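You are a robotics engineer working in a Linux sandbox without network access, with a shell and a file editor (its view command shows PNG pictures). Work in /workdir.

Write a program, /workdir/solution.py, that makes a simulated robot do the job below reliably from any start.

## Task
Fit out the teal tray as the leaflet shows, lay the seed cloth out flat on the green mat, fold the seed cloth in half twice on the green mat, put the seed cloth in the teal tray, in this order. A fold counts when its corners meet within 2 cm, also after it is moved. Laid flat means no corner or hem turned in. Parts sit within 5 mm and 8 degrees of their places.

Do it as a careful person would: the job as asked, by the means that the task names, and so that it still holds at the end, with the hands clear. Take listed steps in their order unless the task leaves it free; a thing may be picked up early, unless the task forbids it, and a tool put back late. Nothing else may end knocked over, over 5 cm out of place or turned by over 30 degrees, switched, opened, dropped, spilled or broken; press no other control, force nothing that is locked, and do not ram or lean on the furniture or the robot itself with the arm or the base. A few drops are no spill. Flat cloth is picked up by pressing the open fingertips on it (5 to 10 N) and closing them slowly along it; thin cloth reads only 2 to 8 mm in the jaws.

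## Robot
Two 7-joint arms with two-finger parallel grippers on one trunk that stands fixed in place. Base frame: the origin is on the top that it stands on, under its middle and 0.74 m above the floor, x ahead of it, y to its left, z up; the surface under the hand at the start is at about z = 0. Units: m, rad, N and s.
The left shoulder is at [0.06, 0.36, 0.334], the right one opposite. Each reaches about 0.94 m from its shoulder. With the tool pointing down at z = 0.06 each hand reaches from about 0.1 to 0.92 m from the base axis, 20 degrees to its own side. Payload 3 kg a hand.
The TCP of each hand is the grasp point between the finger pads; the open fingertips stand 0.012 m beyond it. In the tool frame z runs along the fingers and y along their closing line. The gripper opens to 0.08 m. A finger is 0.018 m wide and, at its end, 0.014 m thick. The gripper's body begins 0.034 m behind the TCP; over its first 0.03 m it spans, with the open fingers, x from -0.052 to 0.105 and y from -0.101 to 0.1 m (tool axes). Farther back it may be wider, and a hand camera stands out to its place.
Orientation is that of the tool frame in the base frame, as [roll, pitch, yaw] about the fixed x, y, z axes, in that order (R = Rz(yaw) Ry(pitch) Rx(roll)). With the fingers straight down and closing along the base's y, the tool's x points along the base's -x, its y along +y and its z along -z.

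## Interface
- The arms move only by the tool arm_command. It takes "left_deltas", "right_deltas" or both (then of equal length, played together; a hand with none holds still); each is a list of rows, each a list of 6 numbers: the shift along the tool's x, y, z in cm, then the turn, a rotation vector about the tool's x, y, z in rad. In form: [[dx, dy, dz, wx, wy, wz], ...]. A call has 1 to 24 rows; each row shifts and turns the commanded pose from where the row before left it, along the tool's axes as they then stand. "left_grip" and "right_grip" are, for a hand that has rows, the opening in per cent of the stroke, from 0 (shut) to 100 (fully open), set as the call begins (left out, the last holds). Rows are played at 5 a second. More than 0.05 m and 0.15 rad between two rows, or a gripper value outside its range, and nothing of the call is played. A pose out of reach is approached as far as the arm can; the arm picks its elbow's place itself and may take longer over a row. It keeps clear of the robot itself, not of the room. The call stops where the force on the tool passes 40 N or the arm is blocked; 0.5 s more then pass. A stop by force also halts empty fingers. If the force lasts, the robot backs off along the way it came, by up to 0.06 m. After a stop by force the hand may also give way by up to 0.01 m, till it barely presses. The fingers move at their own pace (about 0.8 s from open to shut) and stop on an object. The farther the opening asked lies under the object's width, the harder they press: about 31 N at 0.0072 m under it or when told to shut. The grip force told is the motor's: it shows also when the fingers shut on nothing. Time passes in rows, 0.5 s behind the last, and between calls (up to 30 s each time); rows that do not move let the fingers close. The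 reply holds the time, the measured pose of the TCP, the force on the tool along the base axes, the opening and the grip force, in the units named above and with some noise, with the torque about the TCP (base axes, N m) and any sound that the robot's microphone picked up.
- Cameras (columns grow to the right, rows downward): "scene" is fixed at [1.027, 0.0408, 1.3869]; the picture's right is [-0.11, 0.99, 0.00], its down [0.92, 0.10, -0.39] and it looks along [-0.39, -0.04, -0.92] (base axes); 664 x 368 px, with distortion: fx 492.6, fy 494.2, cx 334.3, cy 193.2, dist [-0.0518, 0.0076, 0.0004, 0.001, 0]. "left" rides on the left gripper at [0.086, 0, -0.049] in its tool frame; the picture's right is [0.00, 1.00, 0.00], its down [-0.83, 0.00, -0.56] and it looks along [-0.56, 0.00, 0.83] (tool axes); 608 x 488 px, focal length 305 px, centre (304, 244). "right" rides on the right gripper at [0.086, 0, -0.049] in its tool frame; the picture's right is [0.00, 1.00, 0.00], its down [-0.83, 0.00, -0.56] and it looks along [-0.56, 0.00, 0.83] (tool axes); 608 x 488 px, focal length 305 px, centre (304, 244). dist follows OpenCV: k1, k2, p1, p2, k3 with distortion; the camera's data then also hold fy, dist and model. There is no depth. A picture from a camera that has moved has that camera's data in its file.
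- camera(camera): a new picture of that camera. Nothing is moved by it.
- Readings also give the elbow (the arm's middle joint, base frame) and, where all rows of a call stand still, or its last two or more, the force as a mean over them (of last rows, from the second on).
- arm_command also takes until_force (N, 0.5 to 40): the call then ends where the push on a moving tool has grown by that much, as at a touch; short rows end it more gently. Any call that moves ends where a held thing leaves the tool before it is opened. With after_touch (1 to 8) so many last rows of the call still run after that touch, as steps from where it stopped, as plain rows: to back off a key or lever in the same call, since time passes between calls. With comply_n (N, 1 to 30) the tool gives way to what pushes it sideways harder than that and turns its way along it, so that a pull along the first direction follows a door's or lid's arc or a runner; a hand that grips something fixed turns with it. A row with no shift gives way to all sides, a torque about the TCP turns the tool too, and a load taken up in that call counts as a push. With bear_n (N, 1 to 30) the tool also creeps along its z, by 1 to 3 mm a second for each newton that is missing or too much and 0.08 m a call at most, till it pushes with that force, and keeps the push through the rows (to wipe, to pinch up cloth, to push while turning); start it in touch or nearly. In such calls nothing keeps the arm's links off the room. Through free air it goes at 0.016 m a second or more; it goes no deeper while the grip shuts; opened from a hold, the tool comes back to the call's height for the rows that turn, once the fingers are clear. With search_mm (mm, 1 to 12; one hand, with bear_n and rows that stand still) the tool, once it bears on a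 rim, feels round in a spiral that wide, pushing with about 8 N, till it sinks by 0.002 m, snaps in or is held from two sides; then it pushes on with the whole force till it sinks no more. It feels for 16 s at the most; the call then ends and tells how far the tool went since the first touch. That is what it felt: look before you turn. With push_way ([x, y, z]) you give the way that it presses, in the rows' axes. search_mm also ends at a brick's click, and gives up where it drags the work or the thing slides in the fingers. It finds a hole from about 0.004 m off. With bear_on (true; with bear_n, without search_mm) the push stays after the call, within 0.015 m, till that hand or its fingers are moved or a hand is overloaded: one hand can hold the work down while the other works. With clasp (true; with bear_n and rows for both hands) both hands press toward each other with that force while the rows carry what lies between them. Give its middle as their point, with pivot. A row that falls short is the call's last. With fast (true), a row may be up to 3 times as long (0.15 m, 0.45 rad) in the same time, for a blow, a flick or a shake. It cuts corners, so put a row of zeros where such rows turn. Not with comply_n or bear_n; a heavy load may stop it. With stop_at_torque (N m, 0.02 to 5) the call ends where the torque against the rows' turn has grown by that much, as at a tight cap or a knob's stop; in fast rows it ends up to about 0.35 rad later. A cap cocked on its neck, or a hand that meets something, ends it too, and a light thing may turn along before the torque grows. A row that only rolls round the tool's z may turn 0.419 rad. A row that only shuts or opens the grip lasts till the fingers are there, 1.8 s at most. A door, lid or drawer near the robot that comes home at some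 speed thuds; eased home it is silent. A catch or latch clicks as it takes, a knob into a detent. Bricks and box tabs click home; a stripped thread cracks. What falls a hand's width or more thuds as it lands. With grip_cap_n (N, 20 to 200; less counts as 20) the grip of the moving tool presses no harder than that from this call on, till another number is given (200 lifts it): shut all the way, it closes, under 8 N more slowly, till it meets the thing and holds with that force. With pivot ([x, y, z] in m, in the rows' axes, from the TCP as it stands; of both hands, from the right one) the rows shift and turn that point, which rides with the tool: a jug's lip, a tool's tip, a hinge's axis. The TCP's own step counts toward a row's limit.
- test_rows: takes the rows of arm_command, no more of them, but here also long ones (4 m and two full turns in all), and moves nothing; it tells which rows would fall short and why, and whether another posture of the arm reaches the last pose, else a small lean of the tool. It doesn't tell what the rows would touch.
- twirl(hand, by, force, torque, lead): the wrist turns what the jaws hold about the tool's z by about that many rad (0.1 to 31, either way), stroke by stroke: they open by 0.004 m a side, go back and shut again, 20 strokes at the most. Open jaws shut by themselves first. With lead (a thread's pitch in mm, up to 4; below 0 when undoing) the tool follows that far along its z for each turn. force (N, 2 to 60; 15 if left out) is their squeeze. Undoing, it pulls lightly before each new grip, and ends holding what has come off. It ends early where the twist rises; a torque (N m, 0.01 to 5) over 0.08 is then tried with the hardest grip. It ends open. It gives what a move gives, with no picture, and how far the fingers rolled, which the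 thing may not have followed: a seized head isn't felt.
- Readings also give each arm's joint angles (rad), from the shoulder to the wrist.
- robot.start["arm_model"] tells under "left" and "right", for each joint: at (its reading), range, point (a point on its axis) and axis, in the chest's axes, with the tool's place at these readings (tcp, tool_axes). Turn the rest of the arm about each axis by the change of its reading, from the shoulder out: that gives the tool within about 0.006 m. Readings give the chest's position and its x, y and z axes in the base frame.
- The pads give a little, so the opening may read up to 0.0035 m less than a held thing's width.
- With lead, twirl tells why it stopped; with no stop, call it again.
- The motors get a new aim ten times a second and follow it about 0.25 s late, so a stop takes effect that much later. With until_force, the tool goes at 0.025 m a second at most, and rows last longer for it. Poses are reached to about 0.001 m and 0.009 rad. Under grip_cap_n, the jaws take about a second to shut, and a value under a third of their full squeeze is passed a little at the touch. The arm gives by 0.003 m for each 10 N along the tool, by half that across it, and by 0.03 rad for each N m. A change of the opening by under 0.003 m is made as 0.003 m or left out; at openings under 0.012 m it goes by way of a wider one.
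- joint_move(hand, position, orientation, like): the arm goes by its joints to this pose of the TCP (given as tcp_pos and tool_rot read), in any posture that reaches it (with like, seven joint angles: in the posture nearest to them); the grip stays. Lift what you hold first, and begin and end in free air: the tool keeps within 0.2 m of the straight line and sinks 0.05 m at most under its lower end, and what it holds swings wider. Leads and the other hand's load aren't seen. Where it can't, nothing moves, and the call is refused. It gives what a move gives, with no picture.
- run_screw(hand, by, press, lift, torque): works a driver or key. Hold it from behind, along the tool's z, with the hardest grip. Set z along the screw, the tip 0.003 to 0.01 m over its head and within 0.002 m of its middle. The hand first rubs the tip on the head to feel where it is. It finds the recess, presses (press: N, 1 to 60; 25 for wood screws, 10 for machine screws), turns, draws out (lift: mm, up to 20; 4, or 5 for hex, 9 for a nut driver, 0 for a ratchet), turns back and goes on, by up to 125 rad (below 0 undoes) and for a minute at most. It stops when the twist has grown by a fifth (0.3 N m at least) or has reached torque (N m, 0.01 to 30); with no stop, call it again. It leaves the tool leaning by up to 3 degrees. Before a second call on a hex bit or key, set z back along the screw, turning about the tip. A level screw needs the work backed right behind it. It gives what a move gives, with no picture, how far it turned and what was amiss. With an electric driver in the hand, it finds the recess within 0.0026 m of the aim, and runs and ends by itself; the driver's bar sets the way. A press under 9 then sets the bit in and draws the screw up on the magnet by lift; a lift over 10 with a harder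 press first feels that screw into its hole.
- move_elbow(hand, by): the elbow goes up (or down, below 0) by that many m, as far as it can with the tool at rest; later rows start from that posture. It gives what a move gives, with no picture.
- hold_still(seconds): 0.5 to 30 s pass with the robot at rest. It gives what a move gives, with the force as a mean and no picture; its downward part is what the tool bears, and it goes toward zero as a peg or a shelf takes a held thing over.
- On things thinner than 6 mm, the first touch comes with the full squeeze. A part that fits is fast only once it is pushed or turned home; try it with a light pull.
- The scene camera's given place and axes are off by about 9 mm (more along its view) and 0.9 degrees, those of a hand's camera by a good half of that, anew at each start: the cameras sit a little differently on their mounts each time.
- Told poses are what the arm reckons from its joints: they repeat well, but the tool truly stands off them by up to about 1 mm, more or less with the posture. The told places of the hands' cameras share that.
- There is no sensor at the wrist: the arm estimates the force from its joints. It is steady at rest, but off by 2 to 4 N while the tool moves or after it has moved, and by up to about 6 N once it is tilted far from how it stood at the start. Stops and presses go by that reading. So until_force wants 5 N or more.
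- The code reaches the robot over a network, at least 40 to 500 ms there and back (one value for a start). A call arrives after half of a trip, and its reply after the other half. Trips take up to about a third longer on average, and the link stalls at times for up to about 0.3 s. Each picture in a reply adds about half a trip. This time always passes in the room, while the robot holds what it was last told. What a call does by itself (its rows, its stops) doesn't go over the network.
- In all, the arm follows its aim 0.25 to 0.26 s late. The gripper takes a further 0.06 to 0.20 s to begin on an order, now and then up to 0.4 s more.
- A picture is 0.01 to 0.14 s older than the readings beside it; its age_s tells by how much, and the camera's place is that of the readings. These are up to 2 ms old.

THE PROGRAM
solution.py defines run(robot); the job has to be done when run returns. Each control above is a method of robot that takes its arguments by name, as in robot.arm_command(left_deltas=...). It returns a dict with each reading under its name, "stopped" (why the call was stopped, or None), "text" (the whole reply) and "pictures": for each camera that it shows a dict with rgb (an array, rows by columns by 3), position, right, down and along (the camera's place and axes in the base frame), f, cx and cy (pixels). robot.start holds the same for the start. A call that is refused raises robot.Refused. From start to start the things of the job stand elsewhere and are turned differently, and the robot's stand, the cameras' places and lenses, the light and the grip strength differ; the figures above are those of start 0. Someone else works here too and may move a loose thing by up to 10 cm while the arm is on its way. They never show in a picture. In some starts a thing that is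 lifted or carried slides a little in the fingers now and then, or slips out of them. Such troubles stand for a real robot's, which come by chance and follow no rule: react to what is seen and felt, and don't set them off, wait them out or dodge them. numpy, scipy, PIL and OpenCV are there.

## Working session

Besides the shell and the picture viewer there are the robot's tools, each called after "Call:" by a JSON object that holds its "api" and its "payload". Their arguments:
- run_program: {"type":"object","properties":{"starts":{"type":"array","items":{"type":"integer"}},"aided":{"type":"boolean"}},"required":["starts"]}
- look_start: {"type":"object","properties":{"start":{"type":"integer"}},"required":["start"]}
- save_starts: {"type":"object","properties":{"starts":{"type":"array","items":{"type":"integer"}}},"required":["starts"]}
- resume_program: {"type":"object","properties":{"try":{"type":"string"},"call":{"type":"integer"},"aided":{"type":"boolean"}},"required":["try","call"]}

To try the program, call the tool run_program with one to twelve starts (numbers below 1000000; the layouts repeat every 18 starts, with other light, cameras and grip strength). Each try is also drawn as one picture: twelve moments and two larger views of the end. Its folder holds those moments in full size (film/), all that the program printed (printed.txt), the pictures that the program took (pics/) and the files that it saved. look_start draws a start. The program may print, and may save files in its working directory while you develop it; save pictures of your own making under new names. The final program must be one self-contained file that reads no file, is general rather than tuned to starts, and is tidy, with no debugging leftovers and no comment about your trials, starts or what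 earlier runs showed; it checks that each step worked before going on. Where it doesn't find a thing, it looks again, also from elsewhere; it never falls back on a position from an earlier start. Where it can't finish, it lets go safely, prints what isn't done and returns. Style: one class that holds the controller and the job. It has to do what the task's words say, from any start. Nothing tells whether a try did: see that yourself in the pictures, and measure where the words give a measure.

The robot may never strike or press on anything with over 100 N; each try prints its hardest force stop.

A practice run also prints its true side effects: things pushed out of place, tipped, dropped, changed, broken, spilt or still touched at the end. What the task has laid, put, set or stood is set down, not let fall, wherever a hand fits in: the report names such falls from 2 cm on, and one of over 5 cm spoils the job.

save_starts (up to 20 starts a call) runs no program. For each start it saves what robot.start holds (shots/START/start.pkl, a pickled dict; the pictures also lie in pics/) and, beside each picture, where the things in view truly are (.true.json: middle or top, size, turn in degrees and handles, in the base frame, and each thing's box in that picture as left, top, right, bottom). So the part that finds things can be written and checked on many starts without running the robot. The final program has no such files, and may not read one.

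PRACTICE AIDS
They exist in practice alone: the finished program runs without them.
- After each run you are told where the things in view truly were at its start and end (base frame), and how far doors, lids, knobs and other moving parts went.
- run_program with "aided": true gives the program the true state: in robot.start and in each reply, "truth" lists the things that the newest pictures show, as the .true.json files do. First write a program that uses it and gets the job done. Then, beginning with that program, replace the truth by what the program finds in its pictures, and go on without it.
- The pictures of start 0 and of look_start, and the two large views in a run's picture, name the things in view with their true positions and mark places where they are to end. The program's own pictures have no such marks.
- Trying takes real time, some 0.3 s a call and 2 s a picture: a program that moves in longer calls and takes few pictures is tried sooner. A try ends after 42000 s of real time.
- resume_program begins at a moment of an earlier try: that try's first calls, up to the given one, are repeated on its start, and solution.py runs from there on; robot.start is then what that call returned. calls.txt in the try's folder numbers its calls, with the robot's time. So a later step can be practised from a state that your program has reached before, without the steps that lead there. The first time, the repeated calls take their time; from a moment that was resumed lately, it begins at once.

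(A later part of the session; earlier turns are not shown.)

```bash
cd /workdir; cat src/a_head.py src/b_vision.py
```

```text
"""Fit out the sprouting tray, lay the seed cloth flat, fold it twice and put it in the tray."""
from itertools import combinations, product
from types import SimpleNamespace

import cv2
import numpy as np
from scipy.optimize import least_squares
from scipy.spatial.transform import Rotation

HANDS = ("left", "right")
SIDE = {"left": 1.0, "right": -1.0}
OTHER = {"left": "right", "right": "left"}
UP = np.array([0.0, 0.0, 1.0])

# The hand, in its tool frame (m).
TIP = 0.012
STROKE = 0.08
CAMERA_MOUNT = np.array([0.086, 0.0, -0.049])
FLIP = np.diag([-1.0, 1.0, -1.0])
HAND_BOXES = (((-0.034, -0.101, -0.12), (0.034, 0.101, -0.034)),
              ((-0.052, -0.025, -0.12), (0.105, 0.025, -0.034)))
REACH = 0.79
SAFE_HEIGHT = 0.17

# The things of the job (m).
CLOTH = 0.313
LAYER = 0.0012
TRAY = np.array([0.229, 0.229, 0.031])
TRAY_FLOOR = 0.004
SLOTS = (0.078, 0.026, -0.026, -0.078)
POCKET = np.array([-0.1218, 0.0])
BOARD = np.array([0.3, 0.2, 0.008])
RIBS = (-0.04, 0.1)
HOLDER = np.array([-0.1395, 0.03])
LATH = np.array([0.218, 0.024, 0.012])
PLATE = np.array([0.002, 0.056, 0.032])
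STAKE = np.array([0.002, 0.014, 0.05])
PLATE_HEIGHT = STAKE[2] + PLATE[2] / 2

# A pinch across a hem: how far inside it the inner fingertip stands, and the opening (m).
HEM_DEPTH = 0.034
HEM_OPENING = 0.044

# The mat's colour as log(G/R), log(G/B); every picture is balanced to it.
MAT_CHROMA = np.array([0.27, 0.16])


# ---------------------------------------------------------------- geometry

def unit(v):
    v = np.asarray(v, float)
    return v / np.maximum(np.linalg.norm(v, axis=-1, keepdims=True), 1e-12)


def wrap(angle, period=2 * np.pi):
    return (angle + period / 2) % period - period / 2


def ramp(values, low, high):
    return np.clip((values - low) / (high - low), 0, 1)


def heading(v):
    return float(np.arctan2(v[1], v[0]))


def way(angle):
    return np.array([np.cos(angle), np.sin(angle)])


def cross(a, b):
    return a[..., 0] * b[..., 1] - a[..., 1] * b[..., 0]


def at(xy, z):
    xy = np.asarray(xy, float)[..., :2]
    return np.concatenate([xy, np.broadcast_to(z, xy.shape[:-1])[..., None]], -1)


def turned(yaw, pitch=0.0, roll=0.0):
    return Rotation.from_euler("xyz", [roll, pitch, yaw]).as_matrix()


def pose(xy, z, yaw, pitch=0.0, roll=0.0):
    """A hand's pose: fingers down, the camera behind them as seen along yaw.

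    Pitch swings the fingertips ahead and roll swings them to the left. Yaw is not wrapped.
    """
    return np.array([xy[0], xy[1], z, yaw, pitch, roll], float)


def tool_axes(p):
    return Rotation.from_euler("yxz", [-p[4], p[5], p[3]]).as_matrix() @ FLIP


def raised(p, by):
    return p + [0, 0, by, 0, 0, 0]


def shifted(p, by):
    return p + [by[0], by[1], 0, 0, 0, 0]


def left_of(v):
    return np.array([-v[1], v[0]])


def beside(place, offset, z):
    """The upright place at an offset in a thing's own level axes."""
    return pose(place[:2] + turned(place[3])[:2, :2] @ offset, z, place[3])


def bringing(held, goal):
    """The hand's pose that has a thing at a goal, given the thing's place in the hand's upright axes."""
    p = pose(goal, goal[2], goal[3] - held[3], held[4] - goal[4], goal[5])
    p[:3] -= tool_axes(p) @ FLIP @ held[:3]
    return p


def camera_pose(xy, z, yaw, pitch=0.0, roll=0.0):
    """The pose that puts a hand's camera at a point."""
    p = pose(xy, z, yaw, pitch, roll)
    p[:3] -= tool_axes(p) @ CAMERA_MOUNT
    return p


def outline(corners, spacing, inset=0.0):
    """Points along a level polygon (anticlockwise), with their tangents and outward normals."""
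    points, tangents = [], []
    for a, b in zip(corners, np.roll(corners, -1, 0)):
        length = np.linalg.norm(b - a)
        steps = np.linspace(inset, length - inset, spacing)[:, None]
        points.append(a + steps * unit(b - a))
        tangents.append(np.tile(unit(b - a), (spacing, 1)))
    tangents = np.vstack(tangents)
    return np.vstack(points), tangents, np.cross(tangents, UP)


def rectangle(centre, yaw, length, width, z=0.0):
    signs = np.array([[-1, -1], [1, -1], [1, 1], [-1, 1]])
    return at(np.asarray(centre)[:2] + (signs * [length / 2, width / 2]) @ turned(yaw)[:2, :2].T, z)


# ---------------------------------------------------------------- pictures

def make_view(picture, hand, opening):
    """A pinhole view: the picture, and its camera's place and axes as the robot tells them."""
    rgb = np.asarray(picture["rgb"], np.float32)
    f, cx, cy = picture["f"], picture["cx"], picture["cy"]
    if picture.get("dist") is not None:
        lens = np.array([[f, 0, cx], [0, picture.get("fy", f), cy], [0, 0, 1.0]])
        ideal = np.array([[f, 0, cx], [0, f, cy], [0, 0, 1.0]])
        rgb = cv2.undistort(rgb, lens, np.asarray(picture["dist"], float), None, ideal)
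    axes = Rotation.from_matrix(np.column_stack([picture[k] for k in ("right", "down", "along")]))
    return SimpleNamespace(hand=hand, opening=opening, rgb=rgb, place=np.asarray(picture["position"], float),
                           axes=axes.as_matrix(), f=f, centre=np.array([cx, cy], float))


def remounted(view, offset):
    """The view with its camera shifted and turned in its own axes."""
    return SimpleNamespace(**{**vars(view), "place": view.place + view.axes @ offset[:3],
                              "axes": view.axes @ Rotation.from_rotvec(offset[3:]).as_matrix()})


def seen_from_hand(view, p):
    """The view in the upright axes of a hand at a pose."""
    axes = tool_axes(p) @ FLIP
    return SimpleNamespace(**{**vars(view), "place": (view.place - p[:3]) @ axes, "axes": axes.T @ view.axes})


def project(view, points):
    local = (np.asarray(points, float) - view.place) @ view.axes
    return view.centre + view.f * local[..., :2] / np.maximum(local[..., 2:], 1e-4)


def on_plane(view, pixels, z=0.0):
    """Where the rays of some pixels meet a level plane."""
    rays = at((np.asarray(pixels, float) - view.centre) / view.f, 1.0) @ view.axes.T
    return view.place + rays * (z - view.place[2]) / np.minimum(rays[..., 2:], -1e-3)


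def sample(image, pixels, fill=0.0):
    pixels = np.clip(pixels, -1e4, 1e4).astype(np.float32)
    return cv2.remap(image, pixels[..., 0], pixels[..., 1], cv2.INTER_LINEAR,
                     borderMode=cv2.BORDER_CONSTANT, borderValue=(fill,) * 4)


def chroma(rgb, blur=1.0):
    """log(G/R) and log(G/B): colour without brightness."""
    logs = np.log(cv2.GaussianBlur(rgb, (0, 0), blur) + 4.0)
    return logs[..., 1] - logs[..., 0], logs[..., 1] - logs[..., 2]


def mat_mask(rgb):
    red, blue = chroma(rgb, 1.5)
    return (red > 0.1) & (red + blue > 0.25) & (red - blue < 0.46)


def finger_mask(view):
    """The part of a hand's picture where its own fingers can be."""
    v, u = np.indices(view.rgb.shape[:2])
    below = (v - view.centre[1]) / view.f
    rise = ramp(below, 0.3, 0.8)
    aside = np.abs(u - view.centre[0]) / view.f * (0.095 - 0.045 * rise) - view.opening / 2
    return (below > 0.22) & (aside > -0.017) & (aside < 0.022 + 0.008 * rise)


def table_grid(low, high, pitch):
    """The places of the cells of a map of the table."""
    axes = [np.arange(a, b, pitch) for a, b in zip(low, high)]
    return np.stack(np.meshgrid(*axes, indexing="ij"), -1)


def contour_of(mask, grid):
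    """The outline of a map's largest patch, in metres, or None."""
    found = cv2.findContours(mask.astype(np.uint8), cv2.RETR_EXTERNAL, cv2.CHAIN_APPROX_NONE)[0]
    if not found:
        return None
    cells = max(found, key=cv2.contourArea)[:, 0]
    return grid[cells[:, 1], cells[:, 0]]


def area_of(polygon):
    return 0.5 * float(cross(polygon, np.roll(polygon, -1, 0)).sum())


def find_edges(view, image, points, tangents, outward, reach, least):
    """Look across a model's edges for the steepest outward fall of an image (NaN is unseen).

    Returns the pixels found, the edges' normals in the picture, which points found one and which are in view.
    """
    pixels = project(view, points)
    along = unit(project(view, points + 1e-3 * tangents) - pixels)
    normals = along[:, ::-1] * [1, -1]
    normals *= np.sign(((project(view, points + 1e-3 * outward) - pixels) * normals).sum(1))[:, None]
    steps = np.arange(-reach - 2, reach + 2.01, 0.5)
    line = pixels[:, None] + steps[:, None] * normals[:, None]
    profile = np.mean([sample(image, line + k * along[:, None], np.nan) for k in (-2, -1, 0, 1, 2)], 0)
    seen = np.isfinite(profile).all(1)
    profile = cv2.GaussianBlur(np.nan_to_num(profile), (7, 1), 1.2, borderType=cv2.BORDER_REPLICATE)
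    fall = profile[:, :-6] - profile[:, 6:]
    best = fall[:, 1:-1].argmax(1) + 1
    before, peak, after = (fall[np.arange(len(best)), best + k] for k in (-1, 0, 1))
    shift = np.clip(0.5 * (before - after) / np.minimum(before - 2 * peak + after, -1e-9), -1, 1)
    found = seen & (peak > least) & (peak >= np.maximum(before, after))
    return pixels + (steps[best + 3] + 0.5 * shift)[:, None] * normals, normals, found, seen


def fit_edges(model, params, guess, slack, images, reach, least):
    """One round of fitting a model's edges to pictures, looking so many pixels to either side.

    model(params) lists (view, points, tangents, outward) for each image; slack is how far each
    parameter may well be from the guess. Returns the parameters and the share of edge that fits.
    """
    hits = [find_edges(view, image, *edges, reach, least) for (view, *edges), image in zip(model(params), images)]

    def misses(trial):
        return np.concatenate([((project(view, points) - pixels) * normals).sum(1)[found]
                               for (view, points, *_), (pixels, normals, found, _) in zip(model(trial), hits)])

    params = least_squares(lambda trial: np.append(misses(trial), (trial - guess) / slack), params,
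                           x_scale=slack, loss="cauchy", f_scale=max(0.5, reach / 4), max_nfev=25).x
    return params, np.sum(np.abs(misses(params)) < 1.2) / max(20, sum(seen.sum() for *_, seen in hits))


def hide_fingers(view, image):
    return np.where(finger_mask(view), np.nan, image).astype(np.float32)


# ---------------------------------------------------------------- the mat and the cameras' mounts

def locate_mat(views):
    """The mat's middle, turn and size, roughly, or None."""
    grid = table_grid((0.15, -0.6), (0.9, 0.6), 0.003)
    green = np.any([sample(mat_mask(v.rgb).astype(np.float32), project(v, at(grid, 0.0))) > 0.5 for v in views], 0)
    edge = contour_of(cv2.morphologyEx(green.astype(np.uint8), cv2.MORPH_OPEN, np.ones((7, 7))), grid)
    if edge is None or abs(area_of(edge)) < 0.06:
        return None
    centre, size, degrees = cv2.minAreaRect(edge.astype(np.float32))
    return np.array([*centre, wrap(np.radians(degrees), np.pi / 2), np.mean(size)])


def calibrate(views, mat):
    """Find the mat and how each hand's camera truly sits, from views of the mat's edges."""
    gains = {}
    for hand in HANDS:
        green = np.vstack([v.rgb[mat_mask(v.rgb)] for v in views if v.hand == hand])
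        logs = np.log(np.median(green, 0) + 4.0)
        red, blue = logs[1] - logs[[0, 2]] - MAT_CHROMA
        gains[hand] = np.exp([red, 0.0, blue]).astype(np.float32)
    images = []
    for view in views:
        rgb = view.rgb * gains[view.hand]
        red, blue = chroma(rgb)
        greenness = (rgb[..., 1] - 0.5 * (rgb[..., 0] + rgb[..., 2])) / np.median(rgb[mat_mask(rgb)][:, 1])
        other = cv2.dilate(((red > 0.5) | (red < -0.13)).astype(np.uint8), np.ones((3, 3))) > 0
        images.append(hide_fingers(view, np.where(other, np.nan, greenness)))

    def model(params):
        edges = outline(rectangle(params[12:14], params[14], params[15], params[16]), 40, 0.01)
        mounts = dict(zip(HANDS, params[:12].reshape(2, 6)))
        return [(remounted(view, mounts[view.hand]), *edges) for view in views]

    params = guess = np.array([0.0] * 12 + [*mat, mat[3]])
    for reach in (16, 8, 3, 2):
        params, share = fit_edges(model, params, guess, ([0.006] * 3 + [0.012] * 3) * 2 + [0.05] * 5, images, reach, 0.05)
    mounts = dict(zip(HANDS, params[:12].reshape(2, 6)))
    return gains, mounts, np.append(params[12:15], params[15:].mean()), share
```

```bash
cd /workdir; cat src/c_parts_vision.py src/e_class.py
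```

```text
# ---------------------------------------------------------------- the tray and its parts
# A thing's place is [x, y, z, yaw, pitch, roll] of its middle; a label's is that of its plate.

FIXED = 1e-5


def tealness(view):
    red, blue = chroma(view.rgb, 0.8)
    return hide_fingers(view, ramp(red - blue, 0.15, 0.6))


def yellowness(view):
    red, blue = chroma(view.rgb, 0.8)
    return hide_fingers(view, np.clip(blue, 0.15, 0.6) * ramp(red, 0.1, 0.02))


def brownness(view):
    red, blue = chroma(view.rgb, 0.8)
    return hide_fingers(view, ramp(blue - red, 0.2, 0.36))


def whiteness(view):
    logs = np.log(cv2.GaussianBlur(view.rgb, (0, 0), 0.7) + 4)
    return 2 * logs.min(-1) - logs.max(-1)


def mean_map(views, images, grid, z):
    """What the views show, on average, on a level plane."""
    maps = np.array([sample(image, project(view, at(grid, z)), np.nan) for view, image in zip(views, images)])
    return (np.nansum(maps, 0) / np.maximum(np.isfinite(maps).sum(0), 1)).astype(np.float32)


def covered(cells, yaw, size, pitch):
    return ramp(size[:2] / 2 - np.abs(cells @ turned(yaw)[:2, :2]), -pitch / 2, pitch / 2).prod(-1).astype(np.float32)


def find_box(maps, grid, size, degrees):
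    """The rectangle that holds most in one of some level maps ({z: map}): its mean there, and its place."""
    pitch = grid[1, 0, 0] - grid[0, 0, 0]
    reach = np.ceil(np.hypot(*size[:2]) / 2 / pitch) * pitch
    cells = table_grid((-reach, -reach), (reach + pitch / 2,) * 2, pitch)
    found = []
    for yaw in np.radians(np.arange(-degrees, degrees, 3)):
        kernel = covered(cells, yaw, size, pitch)
        for z, level in maps.items():
            scores = cv2.filter2D(level, -1, kernel / kernel.sum(), borderType=cv2.BORDER_CONSTANT)
            found.append((scores.max(), pose(grid.reshape(-1, 2)[scores.argmax()], z, yaw)))
    return max(found, key=lambda option: option[0])


def box_edges(eye, size, inset=0.003, middle=(0.0, 0.0, 0.0), tops_only=False):
    """Points, tangents and outward ways along the edges that make a box's outline, in its thing's axes."""
    parts = [np.zeros((3, 0, 3))]
    for i, a, b in product(range(3), (-1, 1), (-1, 1)):
        along, first, second = np.roll(np.eye(3), -i, 0) * [[1], [a], [b]]
        shows = [(eye - middle) @ normal > size @ np.abs(normal) / 2 for normal in (first, second)]
        if shows[0] != shows[1] and size[i] > 2 * inset and (not tops_only or (first + second)[2] > 0):
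            steps = np.linspace(-1, 1, int(np.clip(size[i] / 0.004, 6, 30)))[:, None] * (size[i] / 2 - inset)
            parts.append(np.broadcast_arrays(middle + steps * along + (first + second) * size / 2, along, first + second))
    return np.concatenate(parts, 1)


def fit_thing(edges_from, views, images, guess, slack, reaches, least):
    """The place at which a thing's outline fits the pictures, and the share of it that fits."""
    place = guess = np.array(guess, float)
    for reach in reaches:
        edges = [edges_from((view.place - place[:3]) @ turned(*place[3:])) for view in views]

        def model(trial):
            axes = turned(*trial[3:]).T
            return [(view, points @ axes + trial[:3], *(ways @ axes)) for view, (points, *ways) in zip(views, edges)]

        place, share = fit_edges(model, place, guess, slack, images, reach, least)
    return place, share


def fit_tray(views, guess):
    return fit_thing(lambda eye: box_edges(eye, TRAY, 0.02, tops_only=True), views, [tealness(view) for view in views],
                     guess, [0.01, 0.01, FIXED, 0.05, FIXED, FIXED], (14, 6, 3, 2), 0.15)


def fit_lath(views, images, guess, slack, reaches=(10, 5, 3, 2)):
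    return fit_thing(lambda eye: box_edges(eye, LATH), views, images, guess, slack, reaches, 0.05)


def fit_label(views, guess, slack, reaches):
    def edges_from(eye):
        return np.concatenate([box_edges(eye, PLATE), box_edges(eye, STAKE, 0.002, (0.0, 0.0, STAKE[2] / 2 - PLATE_HEIGHT))], 1)

    return fit_thing(edges_from, views, [whiteness(view) for view in views], guess, slack, reaches, 0.15)


def locate_tray(views, grid):
    """The tray's place, or None."""
    teal = mean_map(views, [tealness(view) for view in views], grid, 0.025)
    score, guess = find_box({TRAY[2] / 2: teal}, grid, TRAY, 45)
    place, share = fit_tray(views, guess)
    return place if score > 0.25 and share > 0.4 else None


def locate_board(views, grid):
    """The place of the board that the parts come on, or None."""
    images = [brownness(view) for view in views]
    score, guess = find_box({BOARD[2] / 2: mean_map(views, images, grid, BOARD[2])}, grid, BOARD, 90)
    place, _ = fit_thing(lambda eye: box_edges(eye, BOARD, 0.01), views, images, guess,
                         [0.005, 0.005, FIXED, 0.03, FIXED, FIXED], (8, 3), 0.2)
    return place if score > 0.5 else None


def locate_laths(views, grid, allowed):
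    """The places of up to four laths, the clearest first."""
    images = [yellowness(view) for view in views]
    maps = {z: allowed * mean_map(views, [ramp(image, 0.3, 0.45) for image in images], grid, z) for z in (0.008, 0.022, 0.036)}
    laths = []
    for _ in range(4):
        score, guess = find_box(maps, grid, LATH, 90)
        if score < 0.22:
            break
        fits = [fit_lath(views, images, [*guess[:5], roll], [0.01, 0.01, 0.008, 0.05, 0.06, 0.3])
                for roll in (0.0, -0.7, 0.7, np.pi / 2)]
        place, share = max(fits, key=lambda fit: fit[1] - 0.06 * abs(np.sin(fit[0][5])))
        if share > 0.3:
            laths.append(np.append(place[:5], wrap(place[5], np.pi)))
        left = 1 - covered(grid - guess[:2], guess[3], LATH + 0.022, 0.004)
        maps = {z: level * left for z, level in maps.items()}
    return laths


def lath_ends(lath):
    return lath[:3] + np.outer([-1, 1], turned(*lath[3:])[:, 0]) * LATH[0] / 2


def slot_of(lath, tray):
    """The slot that a lath sits in, or None."""
    ends = (lath_ends(lath) - at(tray, TRAY_FLOOR + LATH[2] / 2)) @ turned(tray[3])
    slot = min(SLOTS, key=lambda across: abs(across - ends[:, 1].mean()))
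    seated = np.abs(ends[:, 1] - slot).max() < 0.004 and abs(ends[:, 0].mean()) < 0.008 and ends[:, 2].max() < 0.006
    return slot if seated and abs(lath[5]) < 0.5 else None


# ---------------------------------------------------------------- room for the hands

def hand_points(p):
    """Points on the hand's body and camera at a pose."""
    local = [np.array(list(product(*(np.linspace(a, b, n) for a, b, n in zip(low, high, counts)))))
             for (low, high), counts in zip(HAND_BOXES, ((3, 9, 3), (7, 3, 3)))]
    return p[:3] + np.vstack(local) @ tool_axes(p).T


def finger_points(p, opening):
    """Points on the ends of the two fingers at a pose."""
    spans = [sign * (opening / 2 + thick) for sign in (-1, 1) for thick in (0.0, 0.007, 0.014)]
    return p[:3] + np.array(list(product((-0.009, 0.0, 0.009), spans, (TIP,)))) @ tool_axes(p).T


def beyond_box(points, place, size):
    """Roughly how far points are beside an upright box."""
    return (np.abs((points[:, :2] - place[:2]) @ turned(place[3])[:2, :2]) - np.array(size[:2]) / 2).max(1)


def shoulder(hand):
    return np.array([0.06, 0.36 * SIDE[hand]])


def in_reach(hand, p, margin=0.3):
    """Whether the wrist gets to a pose, and the last joint is in range there."""
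    arm = p[:2] - 0.3 * tool_axes(p)[:2, 2] - shoulder(hand)
    twist = SIDE[hand] * (p[3] - heading(arm))
    return 0.27 < np.linalg.norm(arm) < REACH and -3.64 + margin < twist < 2.07 - margin


def gap_between(left, right):
    """Roughly the least room between the two hands and forearms."""
    hands, arms = [], []
    for hand, p in zip(HANDS, (left, right)):
        hands.append(hand_points(p))
        wrist = p[:3] - 0.31 * tool_axes(p)[:, 2]
        back = shoulder(hand) - wrist[:2]
        rise = np.interp(np.linalg.norm(back), (0.35, 0.6, 0.8), (1.3, 0.6, 0.15))
        forearm = [wrist + at(unit(back) * d, rise * max(d - 0.09, 0.0)) for d in np.linspace(0, 0.33, 12)]
        arms.append(np.vstack([np.linspace(p[:3] - 0.13 * tool_axes(p)[:, 2], wrist, 7), forearm]))

    def least(a, b):
        return np.linalg.norm(a[:, None] - b, axis=-1).min()

    return min(least(*hands) - 0.005, least(*arms) - 0.115,
               least(hands[0], arms[1]) - 0.06, least(hands[1], arms[0]) - 0.06)


def hem_grip(hem, inward, yaw):
    """A pinch across a hem: one fingertip stays on the cloth while the other scrapes the hem up to it."""
    return SimpleNamespace(pose=pose(hem + (HEM_DEPTH - HEM_OPENING / 2) * inward, TIP + 0.01, yaw),
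                           opening=HEM_OPENING, follow=HEM_OPENING / 2 * inward)


def straddle_grip(point, yaw, opening):
    """A pinch that gathers a tip of the cloth from both sides."""
    return SimpleNamespace(pose=pose(point, TIP + 0.01, yaw), opening=opening, follow=np.zeros(2))


class Trouble(Exception):
    """A step of the job did not work."""


class Slip(Trouble):
    """A hand lost what it held."""


class SproutingTrayJob:
    """The controller and the job."""

    def __init__(self, robot):
        self.robot = robot
        self.state = robot.start
        self.aim = {hand: np.zeros(6) for hand in HANDS}
        self.aim = {hand: self.measured(hand) for hand in HANDS}
        self.gains = {hand: np.ones(3, np.float32) for hand in HANDS}
        self.mounts = {hand: np.zeros(6) for hand in HANDS}
        self.mat = self.leaflet = self.tray = self.board = self.label = self.clearance = None
        self.laths = []
        self.misses = []

    # ------------------------------------------------------------ motion

    def measured(self, hand):
        axes = Rotation.from_euler("xyz", self.state[hand + "_tool_rot"]).as_matrix()
        pitch, roll, yaw = Rotation.from_matrix(axes @ FLIP).as_euler("yxz")
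        p = self.state[hand + "_tcp_pos"]
        return pose(p, p[2], self.aim[hand][3] + wrap(yaw - self.aim[hand][3]), -pitch, roll)

    def width(self, hand):
        return self.state[hand + "_gripper_width"]

    def force(self, hand):
        return np.array(self.state.get(hand + "_mean force", self.state[hand + "_force"]))

    def move(self, paths, step=0.045, opening=None, rest=0, **options):
        """Move hands together through their poses; returns why they were stopped, if they were."""
        paths = {hand: np.vstack([self.aim[hand], path]) for hand, path in paths.items()}
        poses = {hand: [path[0]] for hand, path in paths.items()}
        for leg in range(1, len(next(iter(paths.values())))):
            spans = [path[leg] - path[leg - 1] for path in paths.values()]
            count = max(max(np.linalg.norm(s[:3]) / step, np.hypot(s[3], np.hypot(s[4], s[5])) / 0.125) for s in spans)
            for hand, path in paths.items():
                poses[hand] += list(np.linspace(path[leg - 1], path[leg], max(1, int(np.ceil(count))) + 1)[1:])
        rows = {hand: [self.row(a, b) for a, b in zip(line, line[1:])] + [[0.0] * 6] * rest
                for hand, line in poses.items()}
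        if opening is not None:
            options.update({hand + "_grip": float(np.clip(100 * opening / STROKE, 0, 100)) for hand in paths})
        for first in range(0, len(next(iter(rows.values()))), 24):
            self.state = self.robot.arm_command(**{hand + "_deltas": line[first:first + 24]
                                                   for hand, line in rows.items()}, **options)
            for hand, line in poses.items():
                self.aim[hand] = line[min(first + 24, len(line) - 1)]
                reached = self.measured(hand)
                if self.state["stopped"] or "bear_n" in options or np.linalg.norm((reached - self.aim[hand])[:3]) > 0.008:
                    self.aim[hand] = reached
            if self.state["stopped"]:
                break
        return self.state["stopped"]

    @staticmethod
    def row(start, end):
        axes = tool_axes(start)
        turn = Rotation.from_matrix(axes.T @ tool_axes(end)).as_rotvec()
        return [float(v) for v in (*(100 * (end - start)[:3] @ axes), *turn)]

    def holds(self, hand):
        return self.width(hand) > 0.0008

    def carry(self, paths, **options):
        """Move hands that hold something, and go no further if they lose it or are stopped."""
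        stopped = self.move(paths, **options)
        if not all(self.holds(hand) for hand in paths):
            raise Slip("what was held slipped from the fingers")
        if stopped and "until_force" not in options:
            raise Trouble(stopped)

    def stay(self, hands, rows=1, **options):
        return self.move({hand: self.aim[hand] for hand in hands}, rest=rows - 1, **options)

    def look(self, hand):
        return self.corrected(make_view(self.robot.camera(camera=hand)["pictures"][hand], hand, self.width(hand)))

    def corrected(self, view):
        view.rgb = np.where(view.rgb.min(-1, keepdims=True) > 250, view.rgb, view.rgb * self.gains[view.hand])
        return remounted(view, self.mounts[view.hand])

    def boxes(self, skip=None):
        """The rigid things on the table, as places and sizes of boxes that stand on it."""
        boxes = [(lath, (*LATH[:2], lath_ends(lath)[:, 2].max() + LATH[2] / 2)) for lath in self.laths if lath is not skip]
        if self.board is not None:
            boxes += [(self.board, BOARD)] + [(beside(self.board, (x, 0.0), 0.0), (0.008, BOARD[1], 0.016)) for x in RIBS]
        if self.tray is not None:
            boxes += [(self.tray, (*TRAY[:2], TRAY_FLOOR)), (beside(self.tray, POCKET, 0.0), (0.014, 0.026, 0.034))]
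            for sign in (-1, 1):
                boxes += [(beside(self.tray, (0.113 * sign, 0.0), 0.0), (0.004, *TRAY[1:])),
                          (beside(self.tray, (0.0, 0.113 * sign), 0.0), (TRAY[0], 0.004, TRAY[2]))]
        if self.label is not None and self.label is not skip:
            boxes.append((self.label, (0.01, PLATE[1], self.label[2] + PLATE[2] / 2)))
        return boxes

    def room_at(self, p, opening=None, skip=None):
        """The least room between a hand and the rigid things; its fingers count if an opening is given."""
        points = hand_points(p) if opening is None else np.vstack([hand_points(p), finger_points(p, opening)])
        rooms = [points[:, 1].min() - (self.mat[1] - 0.65)]
        if self.leaflet is not None:
            ahead = points[:, :2] @ self.leaflet.normal - self.leaflet.depth + 0.48 * points[:, 2]
            aside = np.abs(points[:, 1] - self.mat[1]) - 0.28
            rooms.append(np.max([0.9 * ahead, aside, points[:, 2] - 0.27], 0).min())
        rooms += [np.maximum(beyond_box(points, place, size), points[:, 2] - size[2]).min() for place, size in self.boxes(skip)]
        return min(rooms)

    # ------------------------------------------------------------ finding the way about

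    def survey(self):
        """Find the mat, and calibrate both cameras on its edges."""
        self.move({hand: camera_pose((0.44, 0.24 * SIDE[hand]), 0.40, 0.0, -0.3) for hand in HANDS}, opening=STROKE)
        views = [self.look(hand) for hand in HANDS]
        mat = locate_mat(views)
        if mat is None:
            raise Trouble("the green mat was not found")
        for ahead, aside, z, yaw in ((0.0, 0.26, 0.27, 1.57), (0.15, 0.2, 0.32, 2.6)):
            self.move({hand: camera_pose(mat[:2] + [ahead, aside * SIDE[hand]], z, -yaw * SIDE[hand], -0.1)
                       for hand in HANDS})
            views += [self.look(hand) for hand in HANDS]
        self.gains, self.mounts, self.mat, share = calibrate(views, mat)
```

```bash
cd /workdir; cat src/f_parts.py; cat dev/r_parts.py
```

```text
        self.leaflet = locate_leaflet([self.corrected(view) for view in views[2:4]], self.mat)

    def table(self, pitch=0.004):
        return table_grid((0.16, self.mat[1] - 0.64), (self.mat[0] + 0.27, self.mat[1] + 0.56), pitch)

    def look_round(self, wider=0.0):
        """Find the tray, the board, the laths and the free part of the mat, from three sides."""
        self.rise(HANDS)
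        views = []
        for x, aside, z, yaw, pitch in ((0.41, 0.38, 0.33, 0.4, -0.2), (0.5, 0.47, 0.33, 1.57, -0.15), (0.66, 0.32, 0.31, 2.8, -0.1)):
            self.move({hand: camera_pose((x, self.mat[1] + (aside - wider) * SIDE[hand]), z + wider / 2, -yaw * SIDE[hand], pitch)
                       for hand in HANDS}, opening=STROKE)
            views += [self.look(hand) for hand in HANDS]
        grid = self.table()
        allowed = np.ones(grid.shape[:2], np.float32)
        if self.leaflet is not None:
            allowed[(grid @ self.leaflet.normal < self.leaflet.depth) & (np.abs(grid[..., 1] - self.mat[1]) < 0.24)] = 0
        self.tray = locate_tray(views[0::2], grid)
        self.board = locate_board(views[1::2], grid[:-15])
        self.laths = locate_laths(views, grid, allowed)
        green = np.any([sample(mat_mask(view.rgb).astype(np.float32), project(view, at(grid, 0.0))) > 0.5 for view in views], 0)
        taken = (covered(grid - self.mat[:2], self.mat[2], np.full(2, self.mat[3] - 0.02), 0.004) > 0.5) & ~green
        self.clearance = 0.004 * cv2.distanceTransform((~taken).astype(np.uint8), cv2.DIST_L2, 3)
        PARTS(self)

    def see_tray(self, hand, yaw):
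        """Find the tray afresh from above; returns the view."""
        for z in (0.26, 0.36):
            self.travel(hand, camera_pose(self.tray[:2] - 0.085 * way(self.tray[3]), z, self.tray[3] + yaw, -0.25))
            view = self.look(hand)
            tray = locate_tray([view], self.table())
            if tray is not None:
                moved, self.tray = np.linalg.norm((tray - self.tray)[:2]), tray
                TRAYERR(self)
                if moved < 0.02:
                    return view
        raise Trouble("the tray was not found")

    def tray_stayed(self, hand):
        """Whether the tray is still where it was seen."""
        tray, share = fit_tray([self.look(hand)], self.tray)
        NOTE('   stayed', np.round((tray - self.tray)[[0, 1, 3]] * 1000, 1), round(share, 2))
        return share > 0.35 and np.linalg.norm((tray - self.tray)[:2]) < 0.005

    # ------------------------------------------------------------ moving rigid things

    def rise(self, hands):
        low = {hand: raised(self.aim[hand], SAFE_HEIGHT - self.aim[hand][2]) for hand in hands
               if self.aim[hand][2] < SAFE_HEIGHT - 0.03}
        if low:
            self.move(low, step=0.03)

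    def travel(self, hand, goal):
        """Take one hand to a pose by a way that is clear of the table's things, and park the other."""
        other, start = OTHER[hand], self.aim[hand]
        holding = self.width(hand) < STROKE - 0.01 and self.state[hand + "_grasp_force"] > 5
        self.rise([other])
        parked = pose((0.5, self.mat[1] + SIDE[other] * 0.53 + 0.03), 0.38, -0.3 * SIDE[other])
        if np.linalg.norm(self.aim[other] - parked) > 0.02:
            self.move({other: parked})
        ends = [raised(p, max(SAFE_HEIGHT - p[2], 0.0)) for p in (start, goal)]
        path = [ends[0], *(shifted(p, (max(0.46 - p[0], 0.0), 0.0)) for p in ends), ends[1], goal]
        if np.linalg.norm((goal - start)[:2]) < 0.12 and min(start[2], goal[2]) > 0.1:
            path = [goal]
        path = [p for p, before in zip(path, [start] + path) if np.linalg.norm(p - before) > 1e-4] or [goal]
        (self.carry if holding else self.move)({hand: path}, step=0.035, rest=1)

    def lower(self, hand, goal, clear):
        """Bring a hand down to a pose, feeling its way over the last stretch; returns by how much it fell short."""
        if self.aim[hand][2] > goal[2] + clear + 0.002 and self.move({hand: raised(goal, clear)}, step=0.02):
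            return clear
        self.move({hand: goal}, step=0.005, until_force=7)
        LOG('lowered', self, [hand])
        return self.measured(hand)[2] - goal[2]

    def release(self, hand, opening):
        self.stay([hand], 1, opening=opening)
        self.move({hand: shifted(raised(self.aim[hand], 0.06), -0.06 * tool_axes(self.aim[hand])[:2, 2])}, step=0.02)

    # ------------------------------------------------------------ the laths

    def lath_grips(self, hand, lath, offsets):
        """The ways in which a hand can take a lath, the best first; an offset puts its middle ahead of the fingers."""
        grips, boxes = [], self.boxes(lath)
        for turns, offset, opening in product(range(-2, 3), offsets, (0.046, 0.039, 0.032)):
            place = pose(lath, lath[2], lath[3] + turns * np.pi, lath[4] * (-1) ** turns)
            p = bringing(pose((offset, 0.0), 0.0, 0.0), place)
            if not in_reach(hand, p):
                continue
            tips = finger_points(p, opening)
            floor = max([0.001] + [size[2] for box, size in boxes if beyond_box(tips, box, size).min() < 0.0025])
            depth = min(p[2] - floor - 0.0015, 0.003)
            bite = depth + (0.006 if abs(lath[5]) < 0.25 else 0.003 if abs(lath[5]) < 1.0 else 0.009)
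            p[2] += TIP - depth
            missed = sum(np.linalg.norm((miss - p)[:2]) < 0.012 for miss in self.misses)
            if self.room_at(p, skip=lath) > 0.008 and self.room_at(raised(p, 0.1), STROKE) > 0.008 and bite > 0.001:
                worth = 100 * bite + 10 * opening - 2 * abs(offset) - 0.05 * abs(p[3] + SIDE[hand] * 0.9) - 0.4 * missed
                grips.append(SimpleNamespace(pose=p, opening=opening, bite=bite, worth=worth,
                                             held=pose((offset, 0.0), depth - TIP, 0.0)))
        return sorted(grips, key=lambda grip: -grip.worth)

    def seating_grips(self, lath):
        """The grips with which the left hand can put a lath straight into the tray."""
        grips = self.lath_grips("left", lath, (0.04,)) if abs(lath[5]) < 0.3 and abs(lath[4]) < 0.04 else []
        return [grip for grip in grips if grip.bite > 0.007 and np.linalg.norm(grip.pose[:2] - shoulder("left")) < 0.75]

    def take_lath(self, hand, lath, grip):
        """Take a lath, after a last look at it from just above."""
        self.move({hand: self.aim[hand]}, opening=STROKE)
        self.travel(hand, raised(grip.pose, 0.1))
        view = self.look(hand)
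        now, share = fit_lath([view], [yellowness(view)], lath, [0.01, 0.01, FIXED, 0.05, FIXED, FIXED], (16, 8, 4, 2))
        NOTE('   hover', hand, np.round((now - lath)[[0, 1, 3]] * 1000, 1), round(share, 2), 'bite %.1f open %.0f s %.0f' % (grip.bite * 1000, grip.opening * 1000, grip.held[0] * 1000))
        if share < 0.2:
            raise Trouble("the lath is no longer where it was seen")
        goal = shifted(grip.pose, now - lath) + [0, 0, 0, now[3] - lath[3], 0, 0]
        goal[:2] += (turned(now[3] - lath[3]) - np.eye(3))[:2, :2] @ (grip.pose - lath)[:2]
        self.stay([hand], 1, opening=grip.opening)
        short = self.lower(hand, goal, 0.025)
        if short < grip.bite - 0.0015:
            self.stay([hand], 1, opening=0.0)
            LOG('shut', self, [hand])
            self.move({hand: raised(self.aim[hand], 0.008)}, step=0.004)
            if 0.008 < self.width(hand) < 0.029:
                self.laths = [other for other in self.laths if other is not lath]
                self.carry({hand: raised(self.aim[hand], 0.06)}, step=0.02)
                LOG('lifted', self, [hand])
                return grip.held - [0, 0, max(short, 0.0), 0, 0, 0]
        self.misses.append(grip.pose)
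        self.release(hand, grip.opening)
        raise Trouble("a lath could not be taken")

    def free_place(self, hand, held, roll):
        """Where on the mat a hand can lay its lath for the left hand: that place, and the hand's pose."""
        places = np.array([pose(self.mat[:2] + [x, y], LATH[2] / 2, yaw)
                           for x, y, yaw in product(*[np.arange(-0.165, 0.17, 0.015)] * 2, np.pi / 4 * np.arange(-4, 5))])
        along, across = (places[:, None, :2] + np.linspace(-0.109, 0.109, 9)[:, None] * way(places[:, 3] + turn).T[:, None]
                         for turn in (0.0, np.pi / 2))
        own, hands = (sample(self.clearance, (spots - self.table()[0, 0])[..., ::-1] / 0.004, 1.0) for spots in (along, across))
        worth = (np.minimum(own.min(1), 0.07) + 0.01 * np.minimum(hands / 0.02, 1).sum(1)
                 - 0.003 * np.abs(places[:, 3] - self.aim[hand][3]))
        for k in np.argsort(-worth):
            place = places[k]
            if (own[k].min() < 0.02 or np.abs(along[k] - self.mat[:2]).max() > self.mat[3] / 2 - 0.015
                    or any(beyond_box(along[k], box, size).min() < 0.035 for box, size in self.boxes())):
                continue
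            for lean in {roll, -roll}:
                p = bringing(held, place + [0, 0, 0, 0, 0, lean])
                p[2] += max(0.0, 0.004 - hand_points(p)[:, 2].min())
                if in_reach(hand, p) and self.room_at(p) > 0.003 and self.seating_grips(place):
                    return place, p
        raise Trouble("there is no room on the mat for a lath")

    def lay_lath(self, hand, held):
        """Lay a held lath flat on the mat; returns its place. One that is held on edge is let go leaning."""
        on_edge = self.width(hand) < 0.017
        place, goal = self.free_place(hand, held, 0.62 * on_edge)
        NOTE('   stage', np.round(place, 3), np.round(goal, 3))
        self.travel(hand, raised(goal, 0.1))
        self.lower(hand, raised(goal, 0.0 if on_edge else -0.002), 0.018)
        self.release(hand, 0.044)
        return place

    def lath_in_hand(self, hand, view, held):
        """How a lath lies in a hand, or None if its end is out of sight."""
        view = seen_from_hand(view, self.measured(hand))
        image = yellowness(view)
        points = np.linspace([-0.095, 0, 0], [-0.03, 0, 0], 131) + [0, 0, held[2]]
        yellow = sample(image, project(view, points)[None])[0] > 0.3
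        if yellow[:12].any() or not yellow.any():
            return None
        guess = held + [points[yellow.argmax(), 0] + LATH[0] / 2 - held[0], 0, 0, 0, 0, 0]
        now, share = fit_lath([view], [image], guess, [0.01, 0.002, 0.01, 0.01, 0.1, FIXED], (24, 10, 5, 3))
        NOTE('   in hand', np.round(now * 1000, 1), round(share, 2))
        return now if share > 0.4 else None

    def seat_lath(self, held, slot):
        """Lower the left hand's lath into a slot."""
        hand = "left"
        for _ in range(3):
            now = self.lath_in_hand(hand, self.see_tray(hand, 0.0), held)
            if now is None:
                break
            goal = bringing(now, beside(self.tray, (0.0, slot), TRAY_FLOOR + LATH[2] / 2))
            self.carry({hand: [raised(goal, 0.12), raised(goal, 0.07)]}, step=0.025, rest=1)
            if self.tray_stayed(hand):
                short = self.lower(hand, raised(goal, -0.003), 0.04) - 0.003
                NOTE('   short %.1f' % (short * 1000))
                if short < 0.004 and self.holds(hand):
                    self.release(hand, 0.031)
                    return
            self.carry({hand: raised(self.aim[hand], 0.05)}, step=0.02)
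        self.lay_lath(hand, held)

    def bring_lath(self, loose, slot):
        """Bring the handiest of the loose laths into a slot, by way of the mat if need be."""
        direct = [(grip.worth, lath, grip) for lath in loose for grip in self.seating_grips(lath)[:1]]
        if not direct:
            options = [(grip.worth - 2 * np.linalg.norm(lath[:2] - self.mat[:2]) - np.linalg.norm(lath[:2] - shoulder(hand)), hand, lath, grip)
                       for lath in loose for hand in HANDS for grip in self.lath_grips(hand, lath, np.arange(-0.09, 0.091, 0.015))[:1]]
            if not options:
                raise Trouble("no loose lath can be reached")
            _, hand, lath, grip = max(options, key=lambda option: option[0])
            lath = self.lay_lath(hand, self.take_lath(hand, lath, grip))
            direct = [(0.0, lath, self.seating_grips(lath)[0])]
        _, lath, grip = max(direct, key=lambda option: option[0])
        held = self.take_lath("left", lath, grip)
        if self.width("left") > 0.019:
            self.seat_lath(held, slot)
        else:
            self.lay_lath("left", held)

    def fit_laths(self):
        """Fill the tray's four slots."""
        failures = 0
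        for _ in range(16):
            self.look_round(0.07 * (failures % 3))
            try:
                if self.tray is None:
                    raise Trouble("the tray was not found")
                self.label = None if self.board is None else beside(self.board, HOLDER, BOARD[2] + PLATE_HEIGHT)
                slots = [slot_of(lath, self.tray) for lath in self.laths]
                empty = [slot for slot in SLOTS if slot not in slots]
                if not empty:
                    return
                self.bring_lath([lath for lath, slot in zip(self.laths, slots) if slot is None], empty[0])
                failures = 0
            except Trouble as trouble:
                NOTE('TROUBLE', trouble)
                failures += 1
        raise Trouble("the laths are not all in their slots")

    # ------------------------------------------------------------ the label

    def take_label(self, hand):
        """Take the label by the edges of its plate; returns its place in the hand."""
        held = pose((0.0, 0.0), -0.006, 0.0)
        self.move({hand: self.aim[hand]}, opening=STROKE)
        for height in (0.075, 0.04):
            self.travel(hand, raised(bringing(held, self.label), height))
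            place, share = fit_label([self.look(hand)], self.label, [0.006, 0.006, FIXED, 0.05, 0.03, 0.02], (20, 8, 4, 2))
            NOTE('   label', np.round(place * 1000, 1), round(share, 2), TRUE(self, 'white seed label'))
            if share < 0.4:
                raise Trouble("the label was not found")
            self.label = place
        if self.lower(hand, bringing(held, place * [1, 1, 1, 1, 1, 0]), 0.03) < 0.005:
            self.stay([hand], 1, opening=0.0)
            LOG('shut', self, [hand])
            if abs(self.width(hand) - PLATE[1]) < 0.006:
                self.label = None
                self.carry({hand: raised(self.aim[hand], 0.035)}, step=0.008)
                return held
        self.release(hand, STROKE)
        raise Trouble("the label could not be taken")

    def seat_label(self, hand, held):
        """Lower a held label into the tray's pocket."""
        for attempt in range(5):
            view = seen_from_hand(self.see_tray(hand, 0.0), self.measured(hand))
            held, share = fit_label([view], held, [0.005, FIXED, 0.005, 0.1, 0.1, 0.03], (20, 8, 4, 2))
            NOTE('   in hand', np.round(held * 1000, 1), round(share, 2))
            goal = bringing(held, beside(self.tray, POCKET, TRAY_FLOOR + PLATE_HEIGHT))
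            self.carry({hand: [raised(goal, 0.09), raised(goal, 0.045)]}, step=0.025, rest=1)
            if self.tray_stayed(hand):
                short = self.lower(hand, raised(goal, -0.005), 0.045) - 0.005
                NOTE('   short %.1f' % (short * 1000))
                if short < 0.01 and self.holds(hand):
                    self.release(hand, 0.07)
                    self.label = beside(self.tray, POCKET, TRAY_FLOOR + PLATE_HEIGHT)
                    return
            self.carry({hand: raised(self.aim[hand], 0.04)}, step=0.01)
        raise Trouble("the label would not go into the pocket")

    def fit_label(self):
        pocket = beside(self.tray, POCKET, 0.0)
        hand = min(HANDS, key=lambda hand: max(np.linalg.norm(p[:2] - shoulder(hand)) for p in (pocket, self.label)))
        self.seat_label(hand, self.take_label(hand))

def run(robot):
    job = SproutingTrayJob(robot)
    job.survey()
    try:
        job.fit_laths()
        job.fit_label()
    except Trouble as e:
        print(e); NOTE('TROUBLE', e)
    job.travel('left', camera_pose(job.tray[:2] + [0.13, 0], 0.3, -2.9, -0.1)); job.look('left')
    NOTE(*[t for t in job._truth or [] if 'cloth' not in t['name'] and 'mat' not in t['name']], sep='\n')
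```

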